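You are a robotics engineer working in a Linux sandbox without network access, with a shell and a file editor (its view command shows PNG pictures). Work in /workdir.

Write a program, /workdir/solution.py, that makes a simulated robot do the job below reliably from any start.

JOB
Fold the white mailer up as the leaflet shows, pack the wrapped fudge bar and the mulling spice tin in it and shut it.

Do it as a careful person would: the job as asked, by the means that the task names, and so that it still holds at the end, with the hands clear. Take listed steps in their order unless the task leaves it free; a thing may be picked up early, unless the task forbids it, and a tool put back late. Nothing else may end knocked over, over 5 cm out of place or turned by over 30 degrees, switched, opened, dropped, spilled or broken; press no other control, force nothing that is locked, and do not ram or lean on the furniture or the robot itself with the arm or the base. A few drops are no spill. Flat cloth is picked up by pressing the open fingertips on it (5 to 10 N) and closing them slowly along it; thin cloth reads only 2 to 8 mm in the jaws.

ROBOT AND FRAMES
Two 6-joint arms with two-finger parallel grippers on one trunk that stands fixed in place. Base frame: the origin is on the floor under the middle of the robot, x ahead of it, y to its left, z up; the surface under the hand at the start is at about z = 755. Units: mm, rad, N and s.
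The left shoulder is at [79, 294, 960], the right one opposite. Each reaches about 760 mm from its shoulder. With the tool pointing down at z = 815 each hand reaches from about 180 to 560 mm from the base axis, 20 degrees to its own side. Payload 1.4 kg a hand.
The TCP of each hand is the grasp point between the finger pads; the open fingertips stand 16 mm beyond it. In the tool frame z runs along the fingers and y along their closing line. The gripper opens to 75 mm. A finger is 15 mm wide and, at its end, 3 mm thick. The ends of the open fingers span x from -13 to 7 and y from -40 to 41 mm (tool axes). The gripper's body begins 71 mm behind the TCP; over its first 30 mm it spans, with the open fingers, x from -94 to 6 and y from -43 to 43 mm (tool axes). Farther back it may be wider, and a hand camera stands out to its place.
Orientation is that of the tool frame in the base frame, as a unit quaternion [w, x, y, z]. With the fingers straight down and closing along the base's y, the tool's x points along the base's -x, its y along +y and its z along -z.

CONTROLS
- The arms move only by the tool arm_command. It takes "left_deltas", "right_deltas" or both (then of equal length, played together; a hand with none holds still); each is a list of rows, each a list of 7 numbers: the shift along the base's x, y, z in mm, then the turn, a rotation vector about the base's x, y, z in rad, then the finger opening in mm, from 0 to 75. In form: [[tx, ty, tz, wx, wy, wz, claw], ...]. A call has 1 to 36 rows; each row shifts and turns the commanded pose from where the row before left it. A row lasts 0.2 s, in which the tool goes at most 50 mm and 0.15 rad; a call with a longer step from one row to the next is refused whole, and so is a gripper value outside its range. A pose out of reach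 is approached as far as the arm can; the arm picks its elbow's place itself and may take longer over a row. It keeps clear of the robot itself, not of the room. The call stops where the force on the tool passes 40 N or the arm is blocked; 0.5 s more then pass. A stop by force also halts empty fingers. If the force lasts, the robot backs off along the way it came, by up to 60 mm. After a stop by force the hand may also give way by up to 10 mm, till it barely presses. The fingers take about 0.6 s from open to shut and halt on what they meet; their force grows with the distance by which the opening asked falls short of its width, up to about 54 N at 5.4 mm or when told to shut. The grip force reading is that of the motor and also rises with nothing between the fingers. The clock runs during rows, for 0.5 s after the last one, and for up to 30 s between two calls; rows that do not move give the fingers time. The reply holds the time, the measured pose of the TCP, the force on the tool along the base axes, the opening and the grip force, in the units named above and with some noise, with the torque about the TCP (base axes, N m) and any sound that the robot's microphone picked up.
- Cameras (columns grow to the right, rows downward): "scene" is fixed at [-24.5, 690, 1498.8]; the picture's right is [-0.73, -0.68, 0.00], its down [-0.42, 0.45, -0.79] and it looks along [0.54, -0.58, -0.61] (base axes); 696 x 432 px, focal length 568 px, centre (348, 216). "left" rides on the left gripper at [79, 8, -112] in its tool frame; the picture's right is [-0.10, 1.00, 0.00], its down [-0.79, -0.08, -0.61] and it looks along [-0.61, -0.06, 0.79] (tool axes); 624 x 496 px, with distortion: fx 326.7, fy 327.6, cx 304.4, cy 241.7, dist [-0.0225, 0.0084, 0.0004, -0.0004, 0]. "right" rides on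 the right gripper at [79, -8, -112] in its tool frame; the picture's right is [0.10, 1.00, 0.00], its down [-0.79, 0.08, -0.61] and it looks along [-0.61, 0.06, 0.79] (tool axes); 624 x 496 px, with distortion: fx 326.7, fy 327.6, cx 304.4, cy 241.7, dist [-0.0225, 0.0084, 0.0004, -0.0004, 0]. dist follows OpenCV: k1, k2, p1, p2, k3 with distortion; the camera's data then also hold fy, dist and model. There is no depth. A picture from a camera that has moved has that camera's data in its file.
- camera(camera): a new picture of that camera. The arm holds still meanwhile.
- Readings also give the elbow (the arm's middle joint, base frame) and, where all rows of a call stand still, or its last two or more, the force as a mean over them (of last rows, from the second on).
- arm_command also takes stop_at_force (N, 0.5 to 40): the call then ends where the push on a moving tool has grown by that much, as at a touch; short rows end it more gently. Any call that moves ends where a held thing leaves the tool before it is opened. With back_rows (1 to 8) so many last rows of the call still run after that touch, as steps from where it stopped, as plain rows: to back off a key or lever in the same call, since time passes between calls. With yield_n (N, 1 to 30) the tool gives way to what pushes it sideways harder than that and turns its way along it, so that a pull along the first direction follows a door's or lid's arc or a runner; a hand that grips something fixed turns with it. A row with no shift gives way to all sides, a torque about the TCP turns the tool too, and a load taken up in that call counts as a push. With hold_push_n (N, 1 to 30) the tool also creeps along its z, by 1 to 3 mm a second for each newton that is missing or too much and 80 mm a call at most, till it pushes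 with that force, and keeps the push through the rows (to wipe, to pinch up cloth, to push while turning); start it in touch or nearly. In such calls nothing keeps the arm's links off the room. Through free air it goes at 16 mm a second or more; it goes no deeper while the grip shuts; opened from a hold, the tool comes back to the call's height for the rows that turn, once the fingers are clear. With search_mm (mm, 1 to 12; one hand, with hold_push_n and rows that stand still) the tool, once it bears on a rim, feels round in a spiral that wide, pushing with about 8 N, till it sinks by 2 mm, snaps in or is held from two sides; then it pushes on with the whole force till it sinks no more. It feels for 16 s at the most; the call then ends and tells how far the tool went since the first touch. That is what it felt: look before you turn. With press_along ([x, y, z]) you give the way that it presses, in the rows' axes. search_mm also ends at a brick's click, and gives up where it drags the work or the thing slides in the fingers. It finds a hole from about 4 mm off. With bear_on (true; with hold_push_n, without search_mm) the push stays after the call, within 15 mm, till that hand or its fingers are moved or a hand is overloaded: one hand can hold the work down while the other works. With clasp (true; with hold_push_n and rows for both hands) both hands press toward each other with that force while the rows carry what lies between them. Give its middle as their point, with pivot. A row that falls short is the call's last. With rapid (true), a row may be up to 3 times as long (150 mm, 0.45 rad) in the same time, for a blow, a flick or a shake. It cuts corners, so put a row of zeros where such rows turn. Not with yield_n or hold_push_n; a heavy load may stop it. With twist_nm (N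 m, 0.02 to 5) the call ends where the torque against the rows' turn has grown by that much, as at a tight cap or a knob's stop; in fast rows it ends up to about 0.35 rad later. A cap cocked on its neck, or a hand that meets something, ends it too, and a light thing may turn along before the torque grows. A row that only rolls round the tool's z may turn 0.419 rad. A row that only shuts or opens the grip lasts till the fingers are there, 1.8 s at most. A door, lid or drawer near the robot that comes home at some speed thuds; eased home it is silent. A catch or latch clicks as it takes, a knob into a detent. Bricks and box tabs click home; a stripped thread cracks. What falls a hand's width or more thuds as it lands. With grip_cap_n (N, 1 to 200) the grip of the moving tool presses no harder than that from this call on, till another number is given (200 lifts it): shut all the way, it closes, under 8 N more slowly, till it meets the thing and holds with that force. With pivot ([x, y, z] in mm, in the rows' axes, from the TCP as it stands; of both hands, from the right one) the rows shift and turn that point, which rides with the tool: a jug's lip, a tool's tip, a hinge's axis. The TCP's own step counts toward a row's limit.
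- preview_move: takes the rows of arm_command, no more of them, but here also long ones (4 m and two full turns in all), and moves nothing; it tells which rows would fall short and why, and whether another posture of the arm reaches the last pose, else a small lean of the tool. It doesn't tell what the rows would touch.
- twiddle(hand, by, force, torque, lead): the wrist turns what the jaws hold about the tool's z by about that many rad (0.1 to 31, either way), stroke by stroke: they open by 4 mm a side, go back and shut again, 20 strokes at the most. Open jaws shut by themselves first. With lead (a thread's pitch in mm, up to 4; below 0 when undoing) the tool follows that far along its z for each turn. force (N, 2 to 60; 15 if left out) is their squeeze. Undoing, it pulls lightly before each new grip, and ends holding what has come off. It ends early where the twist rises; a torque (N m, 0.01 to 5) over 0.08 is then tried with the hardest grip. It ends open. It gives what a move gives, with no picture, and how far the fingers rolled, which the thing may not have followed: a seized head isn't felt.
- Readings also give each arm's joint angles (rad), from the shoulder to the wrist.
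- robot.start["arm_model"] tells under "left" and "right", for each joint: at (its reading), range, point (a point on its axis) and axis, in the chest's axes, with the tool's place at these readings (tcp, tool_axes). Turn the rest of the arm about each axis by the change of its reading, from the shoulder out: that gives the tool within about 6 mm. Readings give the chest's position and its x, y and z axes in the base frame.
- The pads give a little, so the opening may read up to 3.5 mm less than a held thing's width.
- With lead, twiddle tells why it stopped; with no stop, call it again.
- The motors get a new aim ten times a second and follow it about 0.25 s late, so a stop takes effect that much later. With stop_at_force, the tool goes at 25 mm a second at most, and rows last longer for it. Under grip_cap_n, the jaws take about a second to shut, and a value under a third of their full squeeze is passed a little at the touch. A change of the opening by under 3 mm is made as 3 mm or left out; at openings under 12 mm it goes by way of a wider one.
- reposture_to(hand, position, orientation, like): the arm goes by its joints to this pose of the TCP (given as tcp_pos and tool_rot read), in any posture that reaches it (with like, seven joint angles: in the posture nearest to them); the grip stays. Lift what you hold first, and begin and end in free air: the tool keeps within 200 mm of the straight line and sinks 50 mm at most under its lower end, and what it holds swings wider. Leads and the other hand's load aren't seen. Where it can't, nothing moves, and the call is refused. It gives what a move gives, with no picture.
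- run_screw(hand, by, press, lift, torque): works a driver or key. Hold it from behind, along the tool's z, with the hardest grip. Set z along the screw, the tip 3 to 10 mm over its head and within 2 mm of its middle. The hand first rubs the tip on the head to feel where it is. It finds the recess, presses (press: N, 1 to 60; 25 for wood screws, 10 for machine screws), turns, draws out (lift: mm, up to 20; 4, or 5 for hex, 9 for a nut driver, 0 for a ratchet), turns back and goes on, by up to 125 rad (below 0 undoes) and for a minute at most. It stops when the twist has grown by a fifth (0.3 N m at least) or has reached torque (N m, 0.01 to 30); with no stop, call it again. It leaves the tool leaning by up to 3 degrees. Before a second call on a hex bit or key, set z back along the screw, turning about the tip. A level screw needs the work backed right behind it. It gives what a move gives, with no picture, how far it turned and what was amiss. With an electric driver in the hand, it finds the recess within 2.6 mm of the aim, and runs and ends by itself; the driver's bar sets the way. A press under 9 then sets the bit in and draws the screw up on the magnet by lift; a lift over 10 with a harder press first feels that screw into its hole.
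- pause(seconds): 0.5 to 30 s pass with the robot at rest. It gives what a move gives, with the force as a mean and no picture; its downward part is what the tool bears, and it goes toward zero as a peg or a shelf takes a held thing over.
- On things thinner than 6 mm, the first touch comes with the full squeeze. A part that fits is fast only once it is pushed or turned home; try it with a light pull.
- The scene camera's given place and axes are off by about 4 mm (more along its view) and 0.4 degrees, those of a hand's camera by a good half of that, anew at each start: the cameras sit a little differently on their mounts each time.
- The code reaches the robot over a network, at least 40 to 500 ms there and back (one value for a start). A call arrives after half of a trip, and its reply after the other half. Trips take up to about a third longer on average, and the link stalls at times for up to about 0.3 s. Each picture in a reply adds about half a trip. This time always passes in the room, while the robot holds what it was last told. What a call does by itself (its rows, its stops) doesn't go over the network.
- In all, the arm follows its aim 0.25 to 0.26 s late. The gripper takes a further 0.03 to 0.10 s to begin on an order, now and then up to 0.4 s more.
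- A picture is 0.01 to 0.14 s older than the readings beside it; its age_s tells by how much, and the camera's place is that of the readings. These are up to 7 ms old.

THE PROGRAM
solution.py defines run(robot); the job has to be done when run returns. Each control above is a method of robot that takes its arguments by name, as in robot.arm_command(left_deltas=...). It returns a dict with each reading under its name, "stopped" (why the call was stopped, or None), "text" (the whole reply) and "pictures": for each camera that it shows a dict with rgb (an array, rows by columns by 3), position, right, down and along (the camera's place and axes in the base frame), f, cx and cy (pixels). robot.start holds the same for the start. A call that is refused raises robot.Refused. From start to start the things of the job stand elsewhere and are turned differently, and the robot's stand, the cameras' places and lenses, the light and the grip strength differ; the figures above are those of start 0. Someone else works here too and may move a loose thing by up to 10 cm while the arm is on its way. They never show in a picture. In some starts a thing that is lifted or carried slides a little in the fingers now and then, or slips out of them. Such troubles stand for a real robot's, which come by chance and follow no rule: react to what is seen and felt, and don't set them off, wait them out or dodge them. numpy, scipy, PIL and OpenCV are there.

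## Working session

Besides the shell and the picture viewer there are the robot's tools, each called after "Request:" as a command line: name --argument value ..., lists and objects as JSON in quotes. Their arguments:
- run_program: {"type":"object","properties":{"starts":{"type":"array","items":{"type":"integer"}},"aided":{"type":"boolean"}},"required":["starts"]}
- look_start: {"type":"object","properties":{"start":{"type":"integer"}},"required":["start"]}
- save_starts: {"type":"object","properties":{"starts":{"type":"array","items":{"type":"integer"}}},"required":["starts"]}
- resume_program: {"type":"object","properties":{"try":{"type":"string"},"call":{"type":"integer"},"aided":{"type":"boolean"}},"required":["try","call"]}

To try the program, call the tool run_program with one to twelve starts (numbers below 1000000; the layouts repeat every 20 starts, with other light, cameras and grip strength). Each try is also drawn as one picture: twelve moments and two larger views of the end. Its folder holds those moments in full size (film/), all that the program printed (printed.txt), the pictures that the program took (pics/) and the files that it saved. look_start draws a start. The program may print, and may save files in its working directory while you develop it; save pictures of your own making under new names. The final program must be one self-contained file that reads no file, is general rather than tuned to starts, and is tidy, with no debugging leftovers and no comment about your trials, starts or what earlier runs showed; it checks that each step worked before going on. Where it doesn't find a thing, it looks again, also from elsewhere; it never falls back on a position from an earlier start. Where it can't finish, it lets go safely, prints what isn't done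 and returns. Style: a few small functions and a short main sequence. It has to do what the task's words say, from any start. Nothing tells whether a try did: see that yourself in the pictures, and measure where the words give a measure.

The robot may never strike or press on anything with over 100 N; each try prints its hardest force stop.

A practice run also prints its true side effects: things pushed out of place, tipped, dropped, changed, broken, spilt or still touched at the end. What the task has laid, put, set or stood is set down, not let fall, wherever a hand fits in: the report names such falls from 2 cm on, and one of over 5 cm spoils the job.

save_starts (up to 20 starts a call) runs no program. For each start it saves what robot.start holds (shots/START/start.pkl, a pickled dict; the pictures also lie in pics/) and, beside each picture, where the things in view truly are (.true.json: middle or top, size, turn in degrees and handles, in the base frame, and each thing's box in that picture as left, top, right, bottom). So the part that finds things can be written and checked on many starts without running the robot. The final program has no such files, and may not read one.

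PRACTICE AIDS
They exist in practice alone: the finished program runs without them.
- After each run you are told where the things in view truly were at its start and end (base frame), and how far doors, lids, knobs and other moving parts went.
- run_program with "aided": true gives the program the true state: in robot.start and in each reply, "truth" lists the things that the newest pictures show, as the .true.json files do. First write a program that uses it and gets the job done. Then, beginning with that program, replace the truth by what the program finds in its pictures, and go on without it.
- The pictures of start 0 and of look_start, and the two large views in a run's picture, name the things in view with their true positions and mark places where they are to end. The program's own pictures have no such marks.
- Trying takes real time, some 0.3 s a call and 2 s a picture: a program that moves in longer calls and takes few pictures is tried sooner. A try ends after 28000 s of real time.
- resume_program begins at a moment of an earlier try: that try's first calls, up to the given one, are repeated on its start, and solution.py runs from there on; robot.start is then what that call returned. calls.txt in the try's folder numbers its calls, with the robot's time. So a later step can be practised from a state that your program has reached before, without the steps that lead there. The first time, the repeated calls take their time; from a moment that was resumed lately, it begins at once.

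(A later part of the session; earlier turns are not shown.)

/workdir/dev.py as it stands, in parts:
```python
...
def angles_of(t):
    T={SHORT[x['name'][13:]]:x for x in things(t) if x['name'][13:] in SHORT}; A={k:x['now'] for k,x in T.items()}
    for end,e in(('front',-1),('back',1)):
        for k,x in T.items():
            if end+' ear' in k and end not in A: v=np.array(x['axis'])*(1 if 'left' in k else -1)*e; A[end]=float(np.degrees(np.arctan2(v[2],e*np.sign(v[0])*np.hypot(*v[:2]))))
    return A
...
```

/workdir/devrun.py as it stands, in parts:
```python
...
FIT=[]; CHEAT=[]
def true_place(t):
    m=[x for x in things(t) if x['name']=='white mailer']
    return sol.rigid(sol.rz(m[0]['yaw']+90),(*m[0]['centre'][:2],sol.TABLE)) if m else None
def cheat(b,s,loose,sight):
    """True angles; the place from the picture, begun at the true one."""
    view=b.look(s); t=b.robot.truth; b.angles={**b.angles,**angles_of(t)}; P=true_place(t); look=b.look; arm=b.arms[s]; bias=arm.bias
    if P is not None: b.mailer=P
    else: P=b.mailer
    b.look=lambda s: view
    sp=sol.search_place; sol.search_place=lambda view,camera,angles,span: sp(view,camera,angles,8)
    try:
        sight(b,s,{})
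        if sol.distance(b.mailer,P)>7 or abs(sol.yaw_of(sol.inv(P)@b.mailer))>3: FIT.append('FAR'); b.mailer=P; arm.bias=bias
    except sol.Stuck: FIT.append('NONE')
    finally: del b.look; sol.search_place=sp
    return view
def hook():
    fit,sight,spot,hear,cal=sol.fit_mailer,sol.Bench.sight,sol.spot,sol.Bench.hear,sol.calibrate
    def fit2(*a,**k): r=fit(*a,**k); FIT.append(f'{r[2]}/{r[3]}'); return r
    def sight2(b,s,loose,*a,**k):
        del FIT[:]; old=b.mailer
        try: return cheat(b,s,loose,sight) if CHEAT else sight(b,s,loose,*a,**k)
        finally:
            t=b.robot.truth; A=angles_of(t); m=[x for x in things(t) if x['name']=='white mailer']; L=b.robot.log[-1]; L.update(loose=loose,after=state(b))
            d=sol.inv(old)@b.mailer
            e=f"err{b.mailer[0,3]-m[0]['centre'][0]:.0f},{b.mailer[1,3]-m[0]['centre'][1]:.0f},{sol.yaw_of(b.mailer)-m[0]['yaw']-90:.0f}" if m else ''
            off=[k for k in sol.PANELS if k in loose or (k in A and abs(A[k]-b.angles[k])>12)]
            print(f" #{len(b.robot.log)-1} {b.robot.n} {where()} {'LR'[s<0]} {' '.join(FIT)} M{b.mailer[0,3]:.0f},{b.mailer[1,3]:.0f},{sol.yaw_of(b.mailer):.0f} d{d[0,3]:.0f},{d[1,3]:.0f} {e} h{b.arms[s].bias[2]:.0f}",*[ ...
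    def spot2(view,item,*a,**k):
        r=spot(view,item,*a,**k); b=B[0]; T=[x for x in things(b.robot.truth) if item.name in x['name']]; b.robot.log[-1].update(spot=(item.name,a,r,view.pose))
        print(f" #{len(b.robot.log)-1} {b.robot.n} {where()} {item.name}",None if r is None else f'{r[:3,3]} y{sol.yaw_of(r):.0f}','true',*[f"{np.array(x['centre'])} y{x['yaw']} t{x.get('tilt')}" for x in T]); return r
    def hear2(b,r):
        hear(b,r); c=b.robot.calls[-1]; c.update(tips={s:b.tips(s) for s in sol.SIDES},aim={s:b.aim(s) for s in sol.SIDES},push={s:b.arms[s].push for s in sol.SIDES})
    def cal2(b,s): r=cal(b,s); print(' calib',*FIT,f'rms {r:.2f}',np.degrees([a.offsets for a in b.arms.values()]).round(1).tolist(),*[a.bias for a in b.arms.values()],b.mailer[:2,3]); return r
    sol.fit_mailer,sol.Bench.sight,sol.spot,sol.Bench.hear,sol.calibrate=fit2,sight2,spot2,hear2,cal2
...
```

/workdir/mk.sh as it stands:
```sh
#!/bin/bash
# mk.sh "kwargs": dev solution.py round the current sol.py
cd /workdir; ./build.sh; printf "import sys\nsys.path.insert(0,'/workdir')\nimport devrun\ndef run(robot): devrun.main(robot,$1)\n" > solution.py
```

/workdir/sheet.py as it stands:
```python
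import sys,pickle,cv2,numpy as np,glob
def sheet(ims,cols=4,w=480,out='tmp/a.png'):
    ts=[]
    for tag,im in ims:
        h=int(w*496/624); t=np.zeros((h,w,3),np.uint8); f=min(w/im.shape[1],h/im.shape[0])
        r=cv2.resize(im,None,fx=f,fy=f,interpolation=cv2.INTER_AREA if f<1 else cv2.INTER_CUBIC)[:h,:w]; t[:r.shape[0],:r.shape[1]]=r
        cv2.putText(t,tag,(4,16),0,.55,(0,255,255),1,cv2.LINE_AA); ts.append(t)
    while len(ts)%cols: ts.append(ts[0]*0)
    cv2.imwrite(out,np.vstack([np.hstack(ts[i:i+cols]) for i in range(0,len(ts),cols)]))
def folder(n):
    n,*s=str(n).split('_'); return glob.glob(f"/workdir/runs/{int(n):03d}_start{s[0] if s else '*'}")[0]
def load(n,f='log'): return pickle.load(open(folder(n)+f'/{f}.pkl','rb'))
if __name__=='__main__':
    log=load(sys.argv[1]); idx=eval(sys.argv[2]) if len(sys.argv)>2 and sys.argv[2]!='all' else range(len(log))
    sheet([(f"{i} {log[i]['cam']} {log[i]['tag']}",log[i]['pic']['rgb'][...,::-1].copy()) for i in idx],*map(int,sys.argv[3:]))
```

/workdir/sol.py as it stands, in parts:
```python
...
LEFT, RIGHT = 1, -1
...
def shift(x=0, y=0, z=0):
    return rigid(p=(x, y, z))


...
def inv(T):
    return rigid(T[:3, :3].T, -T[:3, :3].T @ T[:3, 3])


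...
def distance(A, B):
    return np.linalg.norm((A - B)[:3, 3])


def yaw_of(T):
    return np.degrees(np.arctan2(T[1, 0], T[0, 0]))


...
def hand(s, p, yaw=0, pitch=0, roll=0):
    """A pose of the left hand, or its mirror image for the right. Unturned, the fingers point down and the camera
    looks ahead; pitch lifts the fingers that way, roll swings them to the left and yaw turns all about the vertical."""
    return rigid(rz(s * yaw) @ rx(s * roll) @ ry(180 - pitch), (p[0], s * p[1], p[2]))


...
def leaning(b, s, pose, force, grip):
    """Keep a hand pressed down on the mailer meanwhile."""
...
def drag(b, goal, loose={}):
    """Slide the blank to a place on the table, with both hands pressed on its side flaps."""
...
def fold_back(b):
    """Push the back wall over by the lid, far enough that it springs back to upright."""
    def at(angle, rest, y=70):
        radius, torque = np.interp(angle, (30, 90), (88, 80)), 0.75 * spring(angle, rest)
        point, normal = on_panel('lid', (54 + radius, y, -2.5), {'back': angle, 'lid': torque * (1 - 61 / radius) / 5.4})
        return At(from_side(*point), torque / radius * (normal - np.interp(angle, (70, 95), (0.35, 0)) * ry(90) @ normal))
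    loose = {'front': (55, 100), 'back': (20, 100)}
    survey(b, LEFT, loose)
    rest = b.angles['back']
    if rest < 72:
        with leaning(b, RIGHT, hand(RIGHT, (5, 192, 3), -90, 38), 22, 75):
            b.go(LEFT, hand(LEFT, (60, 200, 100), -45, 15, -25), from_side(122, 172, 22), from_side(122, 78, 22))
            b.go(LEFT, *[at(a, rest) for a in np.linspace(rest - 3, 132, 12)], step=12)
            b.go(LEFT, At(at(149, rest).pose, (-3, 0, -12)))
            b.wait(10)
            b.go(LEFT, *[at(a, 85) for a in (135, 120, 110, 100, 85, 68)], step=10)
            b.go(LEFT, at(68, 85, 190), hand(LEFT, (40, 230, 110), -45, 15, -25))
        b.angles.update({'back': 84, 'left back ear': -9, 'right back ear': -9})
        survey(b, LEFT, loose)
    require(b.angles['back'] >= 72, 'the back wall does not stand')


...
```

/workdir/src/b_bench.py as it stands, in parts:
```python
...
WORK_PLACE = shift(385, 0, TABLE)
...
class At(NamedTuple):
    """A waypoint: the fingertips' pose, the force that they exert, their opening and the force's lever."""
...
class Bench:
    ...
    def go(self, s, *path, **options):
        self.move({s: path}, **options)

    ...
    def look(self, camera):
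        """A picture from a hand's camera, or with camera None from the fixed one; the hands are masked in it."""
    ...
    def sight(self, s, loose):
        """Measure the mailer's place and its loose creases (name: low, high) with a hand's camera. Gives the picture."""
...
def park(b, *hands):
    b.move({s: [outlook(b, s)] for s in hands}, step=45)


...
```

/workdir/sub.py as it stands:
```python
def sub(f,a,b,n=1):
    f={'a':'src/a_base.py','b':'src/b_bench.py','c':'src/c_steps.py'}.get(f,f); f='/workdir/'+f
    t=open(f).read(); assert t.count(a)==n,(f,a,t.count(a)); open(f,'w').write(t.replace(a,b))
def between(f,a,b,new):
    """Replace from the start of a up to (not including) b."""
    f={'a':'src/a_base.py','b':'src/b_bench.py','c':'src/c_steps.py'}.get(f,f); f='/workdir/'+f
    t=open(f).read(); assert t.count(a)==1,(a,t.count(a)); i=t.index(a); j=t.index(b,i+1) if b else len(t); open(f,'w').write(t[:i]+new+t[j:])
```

Request:
run_program --starts '[0,1,3,4,5,8]' --aided true

```text
start 0: the program ran to its end; ended at 402 s after 203 calls; force stops 0; side effects: none; picture: runs/062_start0/film.png
truly, at the start (base frame, mm): white mailer middle [425.0, 80.0, 756.0], turned -90.0 degrees; wrapped fudge bar middle [578.0, 450.0, 764.0], turned -136.0 degrees; white mailer inside top [429.0, 80.0, 758.0], turned -90.0 degrees; mulling spice tin middle [589.0, -282.0, 764.0], turned -66.0 degrees; white mailer left front ear middle [342.0, 189.0, 756.0], turned to -0.0 degrees (shut 90.0, open 0.0); white mailer left outer wall middle [425.0, 199.0, 756.0], turned to -0.0 degrees (shut 90.0, open 0.0); white mailer left wall top middle [425.0, 233.0, 756.0], turned to 0.0 degrees (shut 90.0, open 0.0); white mailer left inner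 wall middle [425.0, 266.0, 756.0], turned to 0.0 degrees (shut 90.0, open 0.0); white mailer front wall middle [341.0, 80.0, 756.0], turned to 0.0 degrees (shut 90.0, open 0.0); white mailer left back ear middle [508.0, 189.0, 756.0], turned to 0.0 degrees (shut 90.0, open 0.0); white mailer back wall middle [510.0, 80.0, 756.0], turned to -0.0 degrees (shut 90.0, open 0.0); white mailer right front ear middle [342.0, -29.0, 756.0], turned to -0.0 degrees (shut 90.0, open 0.0); white mailer left lid wing middle [593.0, 179.0, 756.0], turned to 0.0 degrees (shut 90.0, open 0.0); white mailer right outer wall middle [425.0, -39.0, 756.0], turned to -0.0 degrees (shut 90.0, open 0.0); white mailer lid middle [592.0, 80.0, 756.0], turned to -0.0 degrees (shut 90.0, open 0.0); white mailer right back ear middle [508.0, -29.0, 756.0], turned to 0.0 degrees (shut 90.0, open 0.0)
truly, at the end (base frame, mm): white mailer middle [411.0, -2.0, 757.0], turned -93.0 degrees; wrapped fudge bar middle [578.0, 450.0, 764.0], turned -136.0 degrees; white mailer inside top [415.0, -2.0, 758.0], turned -93.0 degrees; mulling spice tin middle [589.0, -282.0, 764.0], turned -66.0 degrees; white mailer left inner wall middle [420.0, 184.0, 757.0], turned to 0.1 degrees (shut 90.0, open 0.0); white mailer left front ear middle [357.0, 109.0, 785.0], turned to -10.3 degrees (shut 90.0, open 0.0); white mailer right inner wall middle [402.0, -188.0, 756.0], turned to 0.6 degrees (shut 90.0, open 0.0); white mailer right front ear middle [346.0, -108.0, 785.0], turned to -10.3 degrees (shut 90.0, open 0.0); white mailer left wall top middle [418.0, 150.0, 757.0], turned to -0.1 degrees (shut 90.0, open 0.0); white mailer left lid wing middle [552.0, 88.0, 835.0], turned to 24.9 degrees (shut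 90.0, open 0.0); white mailer right wall top middle [404.0, -155.0, 757.0], turned to -0.7 degrees (shut 90.0, open 0.0); white mailer left outer wall middle [417.0, 117.0, 757.0], turned to 0.0 degrees (shut 90.0, open 0.0); white mailer left back ear middle [493.0, 103.0, 774.0], turned to -1.3 degrees (shut 90.0, open 0.0); white mailer right lid wing middle [549.0, -108.0, 828.0], turned to 0.1 degrees (shut 90.0, open 0.0); white mailer right outer wall middle [405.0, -121.0, 757.0], turned to 0.1 degrees (shut 90.0, open 0.0); white mailer right back ear middle [482.0, -115.0, 775.0], turned to 0.0 degrees (shut 90.0, open 0.0)
truly, parts that move: white mailer left front ear turns from 90 (shut) to 0 (open) degrees: -0 at the start, -24.5 to 0.1 on the way, -10.3 at the end; white mailer left outer wall turns from 90 (shut) to 0 (open) degrees: -0 at the start, -0 to 0.2 on the way, 0 at the end; white mailer left wall top turns from 90 (shut) to 0 (open) degrees: 0 at the start, -0.2 to 0.3 on the way, -0.1 at the end; white mailer left inner wall turns from 90 (shut) to 0 (open) degrees: 0 at the start, 0 to 0.2 on the way, 0.1 at the end; white mailer front wall turns from 90 (shut) to 0 (open) degrees: 0 at the start, 0 to 147.1 on the way, 87.3 at the end; white mailer left back ear turns from 90 (shut) to 0 (open) degrees: 0 at the start, -1.5 to 0.3 on the way, -1.3 at the end; white mailer back wall turns from 90 (shut) to 0 (open) degrees: -0 at the start, -0.1 to 90.3 on the way, 39.1 at the end; white mailer right front ear turns from 90 (shut) to 0 (open) degrees: -0 at the start, -24.5 to 0.4 on the way, -10.3 at the end
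FAILED 5 fold the back wall up

start 1: the program ran to its end; ended at 281 s after 145 calls; force stops 2, the hardest at 40 N; side effects: none; picture: runs/062_start1/film.png
truly, at the start (base frame, mm): white mailer middle [325.0, 80.0, 756.0], turned -90.0 degrees; wrapped fudge bar middle [493.0, 380.0, 764.0], turned 13.0 degrees; white mailer inside top [329.0, 80.0, 758.0], turned -90.0 degrees; mulling spice tin middle [490.0, -304.0, 764.0], turned -168.0 degrees; white mailer left inner wall middle [325.0, 266.0, 756.0], turned to 0.0 degrees (shut 90.0, open 0.0); white mailer left wall top middle [325.0, 233.0, 756.0], turned to 0.0 degrees (shut 90.0, open 0.0); white mailer right inner wall middle [325.0, -106.0, 756.0], turned to 0.0 degrees (shut 90.0, open 0.0); white mailer left front ear middle [242.0, 189.0, 756.0], turned to -0.0 degrees (shut 90.0, open 0.0); white mailer left outer wall middle [325.0, 199.0, 756.0], turned to -0.0 degrees (shut 90.0, open 0.0); white mailer right wall top middle [325.0, -73.0, 756.0], turned to 0.0 degrees (shut 90.0, open 0.0); white mailer left back ear middle [408.0, 189.0, 756.0], turned to 0.0 degrees (shut 90.0, open 0.0); white mailer right outer wall middle [325.0, -39.0, 756.0], turned to -0.0 degrees (shut 90.0, open 0.0)
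truly, at the end (base frame, mm): white mailer middle [395.0, 0.0, 757.0], turned -90.0 degrees; wrapped fudge bar middle [493.0, 380.0, 764.0], turned 13.0 degrees; white mailer inside top [399.0, 0.0, 758.0], turned -90.0 degrees; mulling spice tin middle [490.0, -304.0, 764.0], turned -168.0 degrees; white mailer left inner wall middle [395.0, 186.0, 757.0], turned to 0.1 degrees (shut 90.0, open 0.0); white mailer right inner wall middle [396.0, -186.0, 756.0], turned to 0.3 degrees (shut 90.0, open 0.0); white mailer left front ear middle [335.0, 108.0, 785.0], turned to -11.0 degrees (shut 90.0, open 0.0); white mailer right front ear middle [336.0, -108.0, 785.0], turned to -11.0 degrees (shut 90.0, open 0.0); white mailer left wall top middle [395.0, 153.0, 757.0], turned to -0.1 degrees (shut 90.0, open 0.0); white mailer right wall top middle [396.0, -153.0, 757.0], turned to -0.3 degrees (shut 90.0, open 0.0); white mailer left lid wing middle [531.0, 98.0, 836.0], turned to 24.8 degrees (shut 90.0, open 0.0); white mailer left outer wall middle [395.0, 119.0, 757.0], turned to 0.0 degrees (shut 90.0, open 0.0); white mailer right outer wall middle [396.0, -119.0, 757.0], turned to 0.0 degrees (shut 90.0, open 0.0); white mailer left back ear middle [472.0, 109.0, 775.0], turned to 0.3 degrees (shut 90.0, open 0.0); white mailer right lid wing middle [537.0, -99.0, 829.0], turned to 0.0 degrees (shut 90.0, open 0.0); white mailer right back ear middle [472.0, -108.0, 775.0], turned to 0.0 degrees (shut 90.0, open 0.0)
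truly, parts that move: white mailer left inner wall turns from 90 (shut) to 0 (open) degrees: 0 at the start, 0 to 0.2 on the way, 0.1 at the end; white mailer left wall top turns from 90 (shut) to 0 (open) degrees: 0 at the start, -0.2 to 0 on the way, -0.1 at the end; white mailer right inner wall turns from 90 (shut) to 0 (open) degrees: 0 at the start, 0 to 1.3 on the way, 0.3 at the end; white mailer left front ear turns from 90 (shut) to 0 (open) degrees: -0 at the start, -26 to -0 on the way, -11 at the end; white mailer left outer wall turns from 90 (shut) to 0 (open) degrees: -0 at the start, -0 to 0.1 on the way, 0 at the end; white mailer right wall top turns from 90 (shut) to 0 (open) degrees: 0 at the start, -1 to 0.1 on the way, -0.3 at the end; white mailer left back ear turns from 90 (shut) to 0 (open) degrees: 0 at the start, 0 to 0.3 on the way, 0.3 at the end; white mailer right outer wall turns from 90 (shut) to 0 (open) degrees: -0 at the start, -1.2 to 0.3 on the way, 0 at the end
FAILED 5 fold the back wall up

start 3: the program ran to its end; ended at 263 s after 142 calls; force stops 2, the hardest at 40 N; side effects: none; picture: runs/062_start3/film.png
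truly, at the start (base frame, mm): white mailer middle [325.0, -70.0, 756.0], turned -90.0 degrees; wrapped fudge bar middle [454.0, 312.0, 764.0], turned -7.0 degrees; white mailer inside top [329.0, -70.0, 758.0], turned -90.0 degrees; mulling spice tin middle [457.0, -337.0, 764.0], turned -98.0 degrees; white mailer right wall top middle [325.0, -223.0, 756.0], turned to 0.0 degrees (shut 90.0, open 0.0); white mailer right inner wall middle [325.0, -256.0, 756.0], turned to 0.0 degrees (shut 90.0, open 0.0); white mailer right outer wall middle [325.0, -189.0, 756.0], turned to -0.0 degrees (shut 90.0, open 0.0); white mailer right front ear middle [242.0, -179.0, 756.0], turned to -0.0 degrees (shut 90.0, open 0.0); white mailer right back ear middle [408.0, -179.0, 756.0], turned to 0.0 degrees (shut 90.0, open 0.0); white mailer front wall middle [241.0, -70.0, 756.0], turned to 0.0 degrees (shut 90.0, open 0.0); white mailer back wall middle [410.0, -70.0, 756.0], turned to -0.0 degrees (shut 90.0, open 0.0); white mailer right lid wing middle [493.0, -169.0, 756.0], turned to 0.0 degrees (shut 90.0, open 0.0); white mailer lid middle [492.0, -70.0, 756.0], turned to -0.0 degrees (shut 90.0, open 0.0); white mailer left inner wall middle [325.0, 116.0, 756.0], turned to 0.0 degrees (shut 90.0, open 0.0); white mailer left outer wall middle [325.0, 49.0, 756.0], turned to -0.0 degrees (shut 90.0, open 0.0); white mailer left front ear middle [242.0, 39.0, 756.0], turned to -0.0 degrees (shut 90.0, open 0.0)
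truly, at the end (base frame, mm): white mailer middle [396.0, -7.0, 757.0], turned -90.0 degrees; wrapped fudge bar middle [454.0, 312.0, 764.0], turned -7.0 degrees; white mailer inside top [400.0, -7.0, 758.0], turned -90.0 degrees; mulling spice tin middle [457.0, -337.0, 764.0], turned -98.0 degrees; white mailer right inner wall middle [395.0, -193.0, 756.0], turned to 0.1 degrees (shut 90.0, open 0.0); white mailer right front ear middle [335.0, -115.0, 785.0], turned to -12.7 degrees (shut 90.0, open 0.0); white mailer left inner wall middle [396.0, 179.0, 757.0], turned to 0.2 degrees (shut 90.0, open 0.0); white mailer right wall top middle [395.0, -160.0, 757.0], turned to -0.1 degrees (shut 90.0, open 0.0); white mailer left front ear middle [336.0, 101.0, 785.0], turned to -12.7 degrees (shut 90.0, open 0.0); white mailer left wall top middle [396.0, 146.0, 757.0], turned to -0.1 degrees (shut 90.0, open 0.0); white mailer left lid wing middle [531.0, 90.0, 838.0], turned to 25.8 degrees (shut 90.0, open 0.0); white mailer right outer wall middle [395.0, -126.0, 757.0], turned to 0.0 degrees (shut 90.0, open 0.0); white mailer right lid wing middle [536.0, -107.0, 830.0], turned to 0.0 degrees (shut 90.0, open 0.0); white mailer right back ear middle [471.0, -116.0, 776.0], turned to 0.7 degrees (shut 90.0, open 0.0); white mailer left outer wall middle [396.0, 112.0, 757.0], turned to 0.0 degrees (shut 90.0, open 0.0); white mailer left back ear middle [472.0, 102.0, 775.0], turned to 0.2 degrees (shut 90.0, open 0.0)
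truly, parts that move: white mailer right wall top turns from 90 (shut) to 0 (open) degrees: 0 at the start, -1 to 0.7 on the way, -0.1 at the end; white mailer right inner wall turns from 90 (shut) to 0 (open) degrees: 0 at the start, 0 to 1.5 on the way, 0.1 at the end; white mailer right outer wall turns from 90 (shut) to 0 (open) degrees: -0 at the start, -2.2 to 0.6 on the way, 0 at the end; white mailer right front ear turns from 90 (shut) to 0 (open) degrees: -0 at the start, -28.5 to 0.1 on the way, -12.7 at the end; white mailer right back ear turns from 90 (shut) to 0 (open) degrees: 0 at the start, 0 to 0.7 on the way, 0.7 at the end; white mailer front wall turns from 90 (shut) to 0 (open) degrees: 0 at the start, 0 to 148.8 on the way, 88.1 at the end; white mailer back wall turns from 90 (shut) to 0 (open) degrees: -0 at the start, -0.1 to 86.8 on the way, 40.5 at the end; white mailer right lid wing turns from 90 (shut) to 0 (open) degrees: 0 at the start, 0 to 0 on the way, 0 at the end
FAILED 5 fold the back wall up

start 4: the program ran to its end; ended at 364 s after 180 calls; force stops 2, the hardest at 40 N; side effects: none; picture: runs/062_start4/film.png
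truly, at the start (base frame, mm): white mailer middle [375.0, -20.0, 756.0], turned -90.0 degrees; wrapped fudge bar middle [534.0, 345.0, 764.0], turned 122.0 degrees; white mailer inside top [379.0, -20.0, 758.0], turned -90.0 degrees; mulling spice tin middle [528.0, -298.0, 764.0], turned -95.0 degrees; white mailer right front ear middle [292.0, -129.0, 756.0], turned to -0.0 degrees (shut 90.0, open 0.0); white mailer left front ear middle [292.0, 89.0, 756.0], turned to -0.0 degrees (shut 90.0, open 0.0); white mailer right outer wall middle [375.0, -139.0, 756.0], turned to -0.0 degrees (shut 90.0, open 0.0); white mailer left wall top middle [375.0, 133.0, 756.0], turned to 0.0 degrees (shut 90.0, open 0.0); white mailer left inner wall middle [375.0, 166.0, 756.0], turned to 0.0 degrees (shut 90.0, open 0.0); white mailer front wall middle [291.0, -20.0, 756.0], turned to 0.0 degrees (shut 90.0, open 0.0); white mailer right wall top middle [375.0, -173.0, 756.0], turned to 0.0 degrees (shut 90.0, open 0.0); white mailer left outer wall middle [375.0, 99.0, 756.0], turned to -0.0 degrees (shut 90.0, open 0.0); white mailer right inner wall middle [375.0, -206.0, 756.0], turned to 0.0 degrees (shut 90.0, open 0.0); white mailer right back ear middle [458.0, -129.0, 756.0], turned to 0.0 degrees (shut 90.0, open 0.0); white mailer left back ear middle [458.0, 89.0, 756.0], turned to 0.0 degrees (shut 90.0, open 0.0); white mailer back wall middle [460.0, -20.0, 756.0], turned to -0.0 degrees (shut 90.0, open 0.0)
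truly, at the end (base frame, mm): white mailer middle [403.0, 0.0, 757.0], turned -90.0 degrees; wrapped fudge bar middle [534.0, 345.0, 764.0], turned 122.0 degrees; white mailer inside top [407.0, 0.0, 758.0], turned -90.0 degrees; mulling spice tin middle [528.0, -298.0, 764.0], turned -95.0 degrees; white mailer right inner wall middle [401.0, -186.0, 756.0], turned to 0.3 degrees (shut 90.0, open 0.0); white mailer left inner wall middle [404.0, 186.0, 757.0], turned to 0.1 degrees (shut 90.0, open 0.0); white mailer left front ear middle [344.0, 109.0, 785.0], turned to -9.9 degrees (shut 90.0, open 0.0); white mailer right front ear middle [342.0, -108.0, 785.0], turned to -9.9 degrees (shut 90.0, open 0.0); white mailer left wall top middle [404.0, 153.0, 757.0], turned to -0.1 degrees (shut 90.0, open 0.0); white mailer right wall top middle [401.0, -153.0, 757.0], turned to -0.3 degrees (shut 90.0, open 0.0); white mailer left lid wing middle [539.0, 96.0, 836.0], turned to 24.2 degrees (shut 90.0, open 0.0); white mailer left outer wall middle [403.0, 119.0, 757.0], turned to 0.0 degrees (shut 90.0, open 0.0); white mailer right outer wall middle [402.0, -119.0, 757.0], turned to 0.0 degrees (shut 90.0, open 0.0); white mailer left back ear middle [480.0, 108.0, 775.0], turned to 0.2 degrees (shut 90.0, open 0.0); white mailer right lid wing middle [544.0, -101.0, 829.0], turned to 0.0 degrees (shut 90.0, open 0.0); white mailer right back ear middle [478.0, -109.0, 775.0], turned to 0.1 degrees (shut 90.0, open 0.0)
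truly, parts that move: white mailer right front ear turns from 90 (shut) to 0 (open) degrees: -0 at the start, -23.8 to 0.1 on the way, -9.9 at the end; white mailer left front ear turns from 90 (shut) to 0 (open) degrees: -0 at the start, -23.8 to -0 on the way, -9.9 at the end; white mailer right outer wall turns from 90 (shut) to 0 (open) degrees: -0 at the start, -2.8 to 0.2 on the way, 0 at the end; white mailer left wall top turns from 90 (shut) to 0 (open) degrees: 0 at the start, -0.1 to 0 on the way, -0.1 at the end; white mailer left inner wall turns from 90 (shut) to 0 (open) degrees: 0 at the start, 0 to 0.2 on the way, 0.1 at the end; white mailer front wall turns from 90 (shut) to 0 (open) degrees: 0 at the start, 0 to 146.8 on the way, 87.1 at the end; white mailer right wall top turns from 90 (shut) to 0 (open) degrees: 0 at the start, -1 to 0.7 on the way, -0.3 at the end; white mailer left outer wall turns from 90 (shut) to 0 (open) degrees: -0 at the start, -0 to 0.7 on the way, 0 at the end
FAILED 5 fold the back wall up

start 5: the program ran to its end; ended at 301 s after 149 calls; force stops 1, the hardest at 40 N; side effects: none; picture: runs/062_start5/film.png
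truly, at the start (base frame, mm): white mailer middle [375.0, 130.0, 756.0], turned -90.0 degrees; wrapped fudge bar middle [511.0, 474.0, 764.0], turned -93.0 degrees; white mailer inside top [379.0, 130.0, 758.0], turned -90.0 degrees; mulling spice tin middle [544.0, -192.0, 764.0], turned -44.0 degrees; white mailer left front ear middle [292.0, 239.0, 756.0], turned to -0.0 degrees (shut 90.0, open 0.0); white mailer left outer wall middle [375.0, 249.0, 756.0], turned to -0.0 degrees (shut 90.0, open 0.0); white mailer left wall top middle [375.0, 283.0, 756.0], turned to 0.0 degrees (shut 90.0, open 0.0); white mailer left inner wall middle [375.0, 316.0, 756.0], turned to 0.0 degrees (shut 90.0, open 0.0); white mailer front wall middle [291.0, 130.0, 756.0], turned to 0.0 degrees (shut 90.0, open 0.0); white mailer left back ear middle [458.0, 239.0, 756.0], turned to 0.0 degrees (shut 90.0, open 0.0); white mailer back wall middle [460.0, 130.0, 756.0], turned to -0.0 degrees (shut 90.0, open 0.0); white mailer right front ear middle [292.0, 21.0, 756.0], turned to -0.0 degrees (shut 90.0, open 0.0); white mailer left lid wing middle [543.0, 229.0, 756.0], turned to 0.0 degrees (shut 90.0, open 0.0); white mailer right outer wall middle [375.0, 11.0, 756.0], turned to -0.0 degrees (shut 90.0, open 0.0); white mailer lid middle [542.0, 130.0, 756.0], turned to -0.0 degrees (shut 90.0, open 0.0); white mailer right back ear middle [458.0, 21.0, 756.0], turned to 0.0 degrees (shut 90.0, open 0.0)
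truly, at the end (base frame, mm): white mailer middle [412.0, -10.0, 757.0], turned -93.0 degrees; wrapped fudge bar middle [511.0, 474.0, 764.0], turned -93.0 degrees; white mailer inside top [416.0, -10.0, 758.0], turned -93.0 degrees; mulling spice tin middle [544.0, -192.0, 764.0], turned -44.0 degrees; white mailer right inner wall middle [400.0, -195.0, 756.0], turned to 0.2 degrees (shut 90.0, open 0.0); white mailer right front ear middle [345.0, -114.0, 785.0], turned to -11.6 degrees (shut 90.0, open 0.0); white mailer left inner wall middle [423.0, 176.0, 757.0], turned to 0.1 degrees (shut 90.0, open 0.0); white mailer left front ear middle [358.0, 102.0, 785.0], turned to -11.6 degrees (shut 90.0, open 0.0); white mailer right wall top middle [402.0, -162.0, 757.0], turned to -0.2 degrees (shut 90.0, open 0.0); white mailer left lid wing middle [549.0, 79.0, 840.0], turned to 27.2 degrees (shut 90.0, open 0.0); white mailer left wall top middle [421.0, 143.0, 757.0], turned to -0.0 degrees (shut 90.0, open 0.0); white mailer right lid wing middle [544.0, -117.0, 833.0], turned to 0.0 degrees (shut 90.0, open 0.0); white mailer right outer wall middle [404.0, -128.0, 757.0], turned to 0.0 degrees (shut 90.0, open 0.0); white mailer right back ear middle [480.0, -123.0, 776.0], turned to 0.5 degrees (shut 90.0, open 0.0); white mailer left outer wall middle [419.0, 109.0, 757.0], turned to 0.0 degrees (shut 90.0, open 0.0); white mailer left back ear middle [494.0, 94.0, 776.0], turned to 0.2 degrees (shut 90.0, open 0.0)
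truly, parts that move: white mailer left front ear turns from 90 (shut) to 0 (open) degrees: -0 at the start, -26.6 to 0.1 on the way, -11.6 at the end; white mailer left outer wall turns from 90 (shut) to 0 (open) degrees: -0 at the start, -0.6 to 0.5 on the way, 0 at the end; white mailer left wall top turns from 90 (shut) to 0 (open) degrees: 0 at the start, -0.1 to 0.4 on the way, -0 at the end; white mailer left inner wall turns from 90 (shut) to 0 (open) degrees: 0 at the start, 0 to 0.4 on the way, 0.1 at the end; white mailer front wall turns from 90 (shut) to 0 (open) degrees: 0 at the start, 0 to 147.8 on the way, 87.6 at the end; white mailer left back ear turns from 90 (shut) to 0 (open) degrees: 0 at the start, 0 to 0.2 on the way, 0.2 at the end; white mailer back wall turns from 90 (shut) to 0 (open) degrees: -0 at the start, -0.1 to 88.9 on the way, 42.1 at the end; white mailer right front ear turns from 90 (shut) to 0 (open) degrees: -0 at the start, -26.6 to 0.1 on the way, -11.6 at the end
FAILED 5 fold the back wall up

start 8: the program ran to its end; ended at 167 s after 105 calls; force stops 0; side effects: none; picture: runs/062_start8/film.png
truly, at the start (base frame, mm): white mailer middle [275.0, 30.0, 756.0], turned -90.0 degrees; wrapped fudge bar middle [434.0, 368.0, 764.0], turned 168.0 degrees; white mailer inside top [279.0, 30.0, 758.0], turned -90.0 degrees; mulling spice tin middle [404.0, -239.0, 764.0], turned -93.0 degrees; white mailer right outer wall middle [275.0, -89.0, 756.0], turned to -0.0 degrees (shut 90.0, open 0.0); white mailer left outer wall middle [275.0, 149.0, 756.0], turned to -0.0 degrees (shut 90.0, open 0.0); white mailer left wall top middle [275.0, 183.0, 756.0], turned to 0.0 degrees (shut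 90.0, open 0.0); white mailer right wall top middle [275.0, -123.0, 756.0], turned to 0.0 degrees (shut 90.0, open 0.0); white mailer left inner wall middle [275.0, 216.0, 756.0], turned to 0.0 degrees (shut 90.0, open 0.0); white mailer left back ear middle [358.0, 139.0, 756.0], turned to 0.0 degrees (shut 90.0, open 0.0); white mailer right front ear middle [192.0, -79.0, 756.0], turned to -0.0 degrees (shut 90.0, open 0.0); white mailer right back ear middle [358.0, -79.0, 756.0], turned to 0.0 degrees (shut 90.0, open 0.0); white mailer right inner wall middle [275.0, -156.0, 756.0], turned to 0.0 degrees (shut 90.0, open 0.0); white mailer left front ear middle [192.0, 139.0, 756.0], turned to -0.0 degrees (shut 90.0, open 0.0); white mailer front wall middle [191.0, 30.0, 756.0], turned to 0.0 degrees (shut 90.0, open 0.0); white mailer back wall middle [360.0, 30.0, 756.0], turned to -0.0 degrees (shut 90.0, open 0.0)
truly, at the end (base frame, mm): white mailer middle [304.0, 32.0, 757.0], turned -90.0 degrees; wrapped fudge bar middle [434.0, 368.0, 764.0], turned 168.0 degrees; white mailer inside top [308.0, 32.0, 758.0], turned -90.0 degrees; white mailer right inner wall middle [305.0, -154.0, 757.0], turned to 0.1 degrees (shut 90.0, open 0.0); white mailer left inner wall middle [304.0, 218.0, 757.0], turned to 0.1 degrees (shut 90.0, open 0.0); white mailer right wall top middle [305.0, -121.0, 757.0], turned to -0.1 degrees (shut 90.0, open 0.0); white mailer left wall top middle [304.0, 185.0, 757.0], turned to -0.1 degrees (shut 90.0, open 0.0); white mailer right outer wall middle [305.0, -87.0, 757.0], turned to 0.0 degrees (shut 90.0, open 0.0); white mailer left outer wall middle [304.0, 151.0, 757.0], turned to 0.1 degrees (shut 90.0, open 0.0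); white mailer right front ear middle [221.0, -77.0, 757.0], turned to 0.1 degrees (shut 90.0, open 0.0); white mailer right back ear middle [388.0, -77.0, 757.0], turned to 0.0 degrees (shut 90.0, open 0.0); white mailer left front ear middle [221.0, 140.0, 757.0], turned to 0.2 degrees (shut 90.0, open 0.0); white mailer left back ear middle [387.0, 141.0, 757.0], turned to 0.2 degrees (shut 90.0, open 0.0); white mailer right lid wing middle [472.0, -67.0, 757.0], turned to 0.1 degrees (shut 90.0, open 0.0); white mailer left lid wing middle [472.0, 132.0, 757.0], turned to 0.4 degrees (shut 90.0, open 0.0); white mailer front wall middle [220.0, 32.0, 757.0], turned to 0.1 degrees (shut 90.0, open 0.0)
truly, parts that move: white mailer right outer wall turns from 90 (shut) to 0 (open) degrees: -0 at the start, -0 to -0 on the way, 0 at the end; white mailer left outer wall turns from 90 (shut) to 0 (open) degrees: -0 at the start, -0 to 0.2 on the way, 0.1 at the end; white mailer left wall top turns from 90 (shut) to 0 (open) degrees: 0 at the start, -0.1 to 0 on the way, -0.1 at the end; white mailer right wall top turns from 90 (shut) to 0 (open) degrees: 0 at the start, -0.1 to 0 on the way, -0.1 at the end; white mailer left inner wall turns from 90 (shut) to 0 (open) degrees: 0 at the start, 0 to 0.1 on the way, 0.1 at the end; white mailer left back ear turns from 90 (shut) to 0 (open) degrees: 0 at the start, 0 to 0.2 on the way, 0.2 at the end; white mailer right front ear turns from 90 (shut) to 0 (open) degrees: -0 at the start, -0 to 0.1 on the way, 0.1 at the end; white mailer right back ear turns from 90 (shut) to 0 (open) degrees: 0 at the start, 0 to 0 on the way, 0 at the end
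FAILED 3 raise the lid
```

```bash
cd /workdir; for s in 0 1 3 4 5; do echo "== $s"; sed -n '/STEP 5/,$p' runs/062_start$s/out.txt | cut -c1-150 | grep -v '^END'; done; echo == 8;  sed -n '/STEP 3/,$p' runs/062_start8/out.txt | cut -c1-150
```

```text
== 0
STEP 5 fold the back wall up call 187 t369 real574
 #34 189 fold_back:938 L 420/496 M410,1,-2 d-0,0 err-1,3,1 h2 front=87/87 back=39/39
Trouble: the left hand cannot reach [536. 179. 795.]
 #35 197 fold_back:938 L 423/503 M410,1,-2 d-0,-0 err-1,3,1 h1 front=87/87 back=39/39
Trouble: the left hand cannot reach [536. 179. 795.]
== 1
STEP 5 fold the back wall up call 123 t232 real358
 #24 125 fold_back:938 L 408/471 M400,4,1 d0,1 err5,5,1 h0 front=88/88 back=40/40
  STOP 128 fold_back:942 stopped in row 21 (left hand): the force on the tool passed its limit at 40 N (the reading
Trouble: stopped in row 21 (left hand): the force on the tool passed its limit at 40 N (the readings are from after the stop); the commanded pose is n
 #25 136 fold_back:938 L 433/495 M399,3,0 d-1,-1 err4,3,0 h0 front=88/88 back=40/40
  STOP 139 fold_back:942 stopped in row 21 (left hand): the force on the tool passed its limit at 40 N (the reading
Trouble: stopped in row 21 (left hand): the force on the tool passed its limit at 40 N (the readings are from after the stop); the commanded pose is n
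== 3
STEP 5 fold the back wall up call 120 t217 real378
 #25 122 fold_back:938 L 437/493 FAR M397,2,2 d3,-6 err0,0,0 h3 front=88/88 back=37/37
  STOP 125 fold_back:942 stopped in row 20 (left hand): the force on the tool passed its limit at 40 N (the reading
Trouble: stopped in row 20 (left hand): the force on the tool passed its limit at 40 N (the readings are from after the stop); the commanded pose is n
 #26 133 fold_back:938 L 461/518 M393,-2,0 d-4,-4 err-2,6,0 h3 front=88/88 back=41/41
  STOP 136 fold_back:942 stopped in row 20 (left hand): the force on the tool passed its limit at 40 N (the reading
Trouble: stopped in row 20 (left hand): the force on the tool passed its limit at 40 N (the readings are from after the stop); the commanded pose is n
== 4
STEP 5 fold the back wall up call 158 t311 real483
 #33 160 fold_back:938 L 424/467 M408,1,-1 d6,1 err6,1,0 h3 front=87/87 back=40/40
  STOP 163 fold_back:942 stopped in row 21 (left hand): the force on the tool passed its limit at 40 N (the reading
Trouble: stopped in row 21 (left hand): the force on the tool passed its limit at 40 N (the readings are from after the stop); the commanded pose is n
 #34 171 fold_back:938 L 421/471 M409,1,-0 d1,1 err7,1,1 h3 front=87/87 back=40/40
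  STOP 174 fold_back:942 stopped in row 21 (left hand): the force on the tool passed its limit at 40 N (the reading
Trouble: stopped in row 21 (left hand): the force on the tool passed its limit at 40 N (the readings are from after the stop); the commanded pose is n
== 5
STEP 5 fold the back wall up call 130 t259 real379
 #24 132 fold_back:938 L 429/494 M413,2,-1 d0,1 err1,4,1 h-1 front=88/88 back=39/39
  STOP 135 fold_back:942 stopped in row 21 (left hand): the force on the tool passed its limit at 40 N (the reading
Trouble: stopped in row 21 (left hand): the force on the tool passed its limit at 40 N (the readings are from after the stop); the commanded pose is n
 #25 143 fold_back:938 L 424/488 M412,-7,-3 d-2,-9 err-0,2,1 h-2 front=88/88 back=42/42
Trouble: the left hand cannot reach [531. 176. 809.]
== 8
STEP 3 raise the lid call 50 t83 real149
 #14 52 raise_lid:879 L 534/559 FAR M275,30,0 d10,4 err0,0,0 h-2 back=-0/-0 LW=0/0
 #15 55 drag:820 L 396/424 FAR M275,30,0 d0,0 err0,0,0 h-2
 #16 61 drag:820 L 416/446 FAR M305,30,0 d-7,0 err0,0,0 h-2
 #17 64 peel:850 L 107/123 FAR M305,30,0 d0,0 err0,0,0 h-2 LW=0/0
 #18 76 peel:862 L 111/127 FAR M305,31,0 d0,1 err0,0,0 h-2 LW=0/0
Trouble: the left wing stays flat
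 #19 82 raise_lid:879 L 530/556 FAR M305,31,0 d0,0 err0,0,0 h-2 back=-0/-0 LW=0/0
 #20 85 drag:820 L 411/437 FAR M305,31,0 d0,0 err0,0,0 h-2
 #21 88 peel:850 L 109/125 FAR M305,31,0 d0,0 err0,0,0 h-2 LW=0/0
 #22 101 peel:862 L 111/126 FAR M304,32,0 d-1,1 err0,0,0 h-2 LW=0/0
Trouble: the left wing stays flat
END FAILED 3 raise the lid 105 M304,32,1 y0 t0 
```

```bash
cd /workdir; python3 - <<'E'
import sheet,numpy as np
np.set_printoptions(precision=1,suppress=True,linewidth=200)
for run,n in(('62_1',128),('62_3',125),('62_4',163),('62_5',135)):
    C={c['n']:c for c in sheet.load(run,'calls')}; c=C[n]; r=c['reply']
    print(run,len(c['kw']['left_deltas']),c['tips'][1][:3,3],r['left_wrist_force'],np.degrees(r['left_joint angles']),r['left_elbow'])
print(c['reply']['text'][:900])
E
cat tmp/reach.py | head -30
```

```text
62_1 21 [134.7 132.2  35.6] [-4.5, -0.8, 1.3] [ 3.4 65.7  0.  58.9 45.5 40.7  9.1] [319.9, 285.0, 1069.0]
62_3 20 [139.9 113.4  32. ] [2.4, 0.0, -0.4] [ 5.2 63.5  0.  63.2 37.2 40.4 14.5] [315.1, 276.9, 1077.9]
62_4 21 [130.7 152.6  32.3] [0.1, -0.1, -0.1] [ 1.9 73.8  0.  43.6 58.6 39.4  0.9] [332.8, 291.0, 1034.1]
62_5 21 [137.9 100.5  33.9] [5.0, -0.8, -0.3] [ 6.1 72.6  0.  44.8 48.5 38.8 14.5] [329.9, 271.0, 1039.0]
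time_s: 272.4
left_tcp_pos: [559.5, 109.4, 804.5]
left_tool_rot: [0.032, -0.013, 0.897, -0.442]
left_wrist_force: [5.0, -0.8, -0.3]
left_torque: [0.04, 0.01, -0.03]
left_width: 74.5
left_finger_force: 0.0
left_joint angles: [0.106, 1.267, 0.0, 0.782, 0.846, 0.677, 0.253]
left_elbow: [329.9, 271.0, 1039.0]
right_tcp_pos: [413.5, -195.4, 773.9]
right_tool_rot: [0.219, -0.63, 0.702, 0.25]
right_wrist_force: [0.2, 0.7, 1.1]
right_torque: [0.04, -0.02, 0.01]
right_width: 75.0
right_finger_force: 0.1
right_joint angles: [0.096, 0.611, 0.0, 1.95, 0.513, 0.897, -1.344]
right_elbow: [230.9, -284.1, 1176.0]
left joints allow a turn about the tool's z of: [2.269, -1.745]
chest position: [-0.0, -0.2, 960.0]
chest axes: [[1.0, 0.0, 0.0], [0.0, 1.0, 0.0], [0.0, 0.0, 1.0]]
stops so far: 1, the hardest at 40 N
stopped in row 21 (left hand): the force on the tool passed its limit at 40 N (the readings ar
import sys,pickle; sys.path.insert(0,'/workdir')
from sol import *
np.set_printoptions(precision=0,suppress=True,linewidth=200)
ST=pickle.load(open('/workdir/shots/1/start.pkl','rb'))
def marg(s,T):
    a=Arm(s,ST); q=a.q; cur=a.tool(q)@TIP
    try:
        for f in np.linspace(.1,1,10): q=a.joints_for(blend(cur,T,f),q)
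    except Stuck: return 'xx'
    m=np.degrees(np.minimum(q-a.limits[:,0],a.limits[:,1]-q)); return f'J{m.argmin()+1}:{m.min():.0f}'
if __name__=='__main__':
    print('look')
    for p in((500,330,190),(460,330,170),(430,330,190),(390,330,190),(310,260,190),(440,430,170)):
        print(p,[marg(1,hand(1,(p[0],p[1],TABLE+p[2]),0,pi)) for pi in(0,10,20,30)])
    print('calib')
    for m in((425,130),(425,80),(375,130),(275,-70),(275,80)):
        for s in(1,-1):
            print(m,s,[marg(s,shift(*m,TABLE)@P) for P in(hand(s,(-50,20,95),-10),hand(s,(-50,20,95),-25,12),hand(s,(40,60,50),-20,10,-25),hand(s,(0,110,70),-80,15),hand(s,(-20,150,60),-90,30),outlook(s).pose)])
    print('peel')
    for m in((310,0),(310,30),(295,30),(295,0)):
        print(m,[marg(1,shift(*m,TABLE)@rigid(rx(a),(176,92,15))@hand(1,(0,0,0),0,pi)) for pi in(20,28) for a in(0,38)])
```

```bash
cd /workdir; python3 - <<'E'
from sub import *
sub('c',"""    if rest < 72:
        with leaning(b, RIGHT, hand(RIGHT, (5, 192, 3), -90, 38), 22, 75):
            b.go(LEFT, hand(LEFT, (60, 200, 100), -45, 15, -25), from_side""","""    if rest < 72:
        drag(b, shift(x=-3) @ WORK_PLACE)
        park(b, LEFT, RIGHT)
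        with leaning(b, RIGHT, hand(RIGHT, (5, 192, 3), -90, 38), 22, 75):
            b.go(LEFT, At(hand(LEFT, (60, 200, 100), -45, 15, -25), grip=0), from_side""")
between('devrun.py','def cheat(b','def hook','''def cheat(b,s,loose,sight):
    """True angles; the place from the picture, begun at the true one plus the last offset."""
    view=b.look(s); t=b.robot.truth; b.angles={**b.angles,**angles_of(t)}; P=true_place(t); look=b.look; arm=b.arms[s]; bias=arm.bias
    first=not hasattr(b,'off')
    if P is not None and not first: b.mailer=b.off@P
    G=b.mailer; b.look=lambda s: view
    sp=sol.search_place; sol.search_place=lambda view,camera,angles,span: sp(view,camera,angles,16)
    try:
        sight(b,s,{})
        if not first and (sol.distance(b.mailer,G)>11 or abs(sol.yaw_of(sol.inv(G)@b.mailer))>4): FIT.append('FAR'); b.mailer=G; arm.bias=bias
        elif P is not None: b.off=sol.shift(*(b.mailer-P)[:3,3])
    except sol.Stuck: FIT.append('NONE')
    finally: del b.look; sol.search_place=sp
    return view
''')
E
for s in 0 1 3 4 5; do echo "== $s"; grep -h -E "calib|peel|Trouble|STOP|fold_front|raise_lid" runs/062_start$s/out.txt | sed -n '1,14p' | cut -c1-135 | grep -v fold_back; done; ./mk.sh "tries=2,cheating=True"
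```

```text
== 0
 calib 302/324 214/219 297/304 387/404 351/361 232/237 317/329 362/375 rms 0.43 [[-0.1, 0.1, 0.1, 1.6, 0.7, 0.8], [0.1, 0.2, 0.2, -0.1,
 #11 37 raise_lid:879 L 528/554 M420,81,0 d-1,-2 err-5,1,0 h1 back=-0/-0 LW=0/0
 #15 55 peel:850 L 110/128 M308,25,-0 d1,1 err-5,0,-0 h1 LW=0/0
 #16 67 peel:862 L 119/137 M309,27,0 d0,1 err-3,2,0 h-0 LW=2/2
Trouble: the left wing stays flat
 #17 73 raise_lid:879 L 538/548 M309,27,0 d0,1 err-3,2,0 h1 back=-0/-0 LW=2/2
 #19 79 peel:850 L 113/130 M308,27,-0 d1,2 err-4,2,-0 h2 LW=2/2
 #20 92 peel:862 L 118/135 M309,27,0 d0,-0 err-3,1,1 h-0 LW=16/16
 #21 97 raise_lid:886 L 196/206 M307,30,-0 d-1,3 err-6,3,1 h1 LW=16/16
 #22 109 raise_lid:895 L 484/497 M308,29,-1 d1,-2 err-5,1,0 h1 back=44/44 LW=25/25
 #23 111 fold_front:908 L 479/491 M309,29,-1 d0,0 err-4,1,0 h2 front=-0/-0 back=44/44
 #27 129 peel:850 L 180/187 M398,-2,-3 d-0,1 err-4,1,0 h-1 front=0/0
 #28 142 peel:862 L 176/184 M402,-2,-2 d4,0 err-4,0,0 h-2 front=1/1
Trouble: the front stays flat
== 1
 calib 299/330 211/217 275/282 378/391 360/369 229/236 344/353 369/382 rms 0.56 [[-0.7, -0.1, 0.1, 1.7, -0.9, -0.5], [0.0, 0.3, 0.0, -1
 #11 37 raise_lid:879 L 508/529 M326,82,0 d-0,1 err1,2,0 h1 back=0/0 LW=0/0
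 #14 49 peel:850 L 106/123 M315,25,0 d-2,-2 err1,-1,0 h-0 LW=0/0
 #15 62 peel:862 L 110/129 M316,29,-0 d2,4 err3,3,-0 h0 LW=15/15
 #16 67 raise_lid:886 L 196/207 M312,28,0 d-4,-0 err-1,2,0 h-0 LW=15/15
 #17 77 raise_lid:895 L 461/489 M314,29,-0 d2,0 err1,2,-0 h1 back=44/44 LW=25/25
 #18 79 fold_front:908 L 454/482 M316,30,0 d1,1 err3,3,0 h1 front=-0/-0 back=44/44
 #21 91 peel:850 L 138/149 M397,0,1 d-1,0 err2,1,1 h-2 front=0/0
 #22 104 peel:862 L 130/144 M396,0,1 d-1,-0 err2,1,1 h-3 front=19/19
 #23 123 fold_front:927 L 416/467 M400,3,1 d3,3 err5,4,1 h-0 front=88/88 back=40/40
Trouble: stopped in row 21 (left hand): the force on the tool passed its limit at 40 N (the readings are from after the stop); the comm
Trouble: stopped in row 21 (left hand): the force on the tool passed its limit at 40 N (the readings are from after the stop); the comm
== 3
 calib 279/293 187/196 296/303 393/414 337/342 257/264 370/379 379/394 rms 0.56 [[-0.5, 0.2, 0.5, 2.1, 0.8, -0.9], [-0.0, -0.4, 0.1, -0
 #11 29 raise_lid:879 L 526/551 M322,-66,1 d0,-1 err-3,4,1 h1 back=-0/-0 LW=0/0
 #15 47 peel:850 L 114/129 M308,34,0 d-5,5 err-5,5,0 h2 LW=0/0
 #16 60 peel:862 L 120/136 M309,35,1 d2,2 err-4,5,1 h1 LW=14/14
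 #17 65 raise_lid:886 L 201/211 FAR M313,31,0 d4,-4 err0,0,0 h1 LW=14/14
 #18 75 raise_lid:895 L 478/500 M309,35,-0 d-4,4 err-5,4,1 h2 back=41/41 LW=26/26
 #19 77 fold_front:908 L 477/497 FAR M314,31,-1 d5,-4 err0,0,0 h2 front=-0/-0 back=41/41
 #22 89 peel:850 L 164/178 FAR M395,1,2 d0,0 err0,0,0 h2 front=0/0
 #23 102 peel:862 L 162/177 FAR M396,1,2 d1,-0 err0,0,0 h2 front=19/19
 #24 120 fold_front:927 L 436/487 M394,8,3 d-2,7 err-3,6,1 h3 front=88/88 back=37/37
Trouble: stopped in row 20 (left hand): the force on the tool passed its limit at 40 N (the readings are from after the stop); the comm
Trouble: stopped in row 20 (left hand): the force on the tool passed its limit at 40 N (the readings are from after the stop); the comm
== 4
Trouble: the flat mailer is not in sight
 calib 341/353 218/225 303/316 360/372 381/388 234/240 337/347 95/376 296/310 222/229 326/335 378/391 344/352 264/270 352/363 376/390 r
 #20 71 raise_lid:879 L 510/534 M379,-20,0 d-0,-1 err4,0,0 h3 back=0/0 LW=0/0
 #23 83 peel:850 L 110/127 M311,37,0 d1,2 err4,2,0 h3 LW=0/0
 #24 95 peel:862 L 112/127 M312,39,0 d1,2 err5,3,0 h3 LW=13/13
 #25 100 raise_lid:886 L 198/209 M308,38,0 d-4,-1 err1,2,0 h2 LW=13/13
 #26 110 raise_lid:895 L 459/481 M311,38,-0 d4,-1 err4,1,-0 h3 back=45/45 LW=25/25
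 #27 112 fold_front:908 L 463/479 M313,38,0 d1,1 err6,1,0 h3 front=-0/-0 back=45/45
 #30 124 peel:850 L 144/151 M401,1,1 d0,-1 err5,1,1 h0 front=0/0
  STOP 132 peel:858 stopped in row 3 (left hand): the held thing left the tool; the commanded pose is now the 
 #31 139 peel:862 L 142/154 M405,1,-0 d4,-1 err5,1,-0 h-0 front=12/12
 #32 158 fold_front:927 L 423/467 FAR M402,0,-1 d-3,-1 err0,0,0 h-0 front=87/87 back=40/40
Trouble: stopped in row 21 (left hand): the force on the tool passed its limit at 40 N (the readings are from after the stop); the comm
== 5
 calib 307/339 196/203 301/308 388/400 371/381 257/264 305/318 367/381 rms 0.41 [[0.2, 0.0, -0.2, 2.2, 1.8, -1.9], [0.5, 0.1, 0.4, -1.1
 #11 42 raise_lid:879 L 526/548 M373,134,1 d2,1 err-2,4,1 h-0 back=-0/-0 LW=0/0
 #14 54 peel:850 L 110/128 M315,22,2 d-1,-5 err-3,-2,1 h-2 LW=0/0
 #15 67 peel:862 L 118/133 M317,25,2 d2,2 err-1,-0,1 h-3 LW=24/24
 #16 72 raise_lid:886 L 197/209 M313,27,2 d-3,3 err-5,2,1 h-2 LW=24/24
 #17 83 raise_lid:895 L 480/510 M317,27,2 d4,-0 err-1,2,1 h-1 back=43/43 LW=27/27
 #18 85 fold_front:908 L 484/505 M318,28,2 d2,1 err0,3,1 h-1 front=-0/-0 back=43/43
 #21 97 peel:850 L 152/162 M404,0,0 d-2,1 err-4,3,1 h-3 front=0/0
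  STOP 104 peel:858 stopped in row 4 (left hand): the held thing left the tool; the commanded pose is now the 
 #22 111 peel:862 L 134/151 M407,1,-1 d3,1 err-4,3,0 h-5 front=12/12
 #23 130 fold_front:927 L 433/493 M413,1,-1 d6,0 err1,3,1 h-1 front=88/88 back=39/39
Trouble: stopped in row 21 (left hand): the force on the tool passed its limit at 40 N (the readings are from after the stop); the comm
Trouble: the left hand cannot reach [531. 176. 809.]
```

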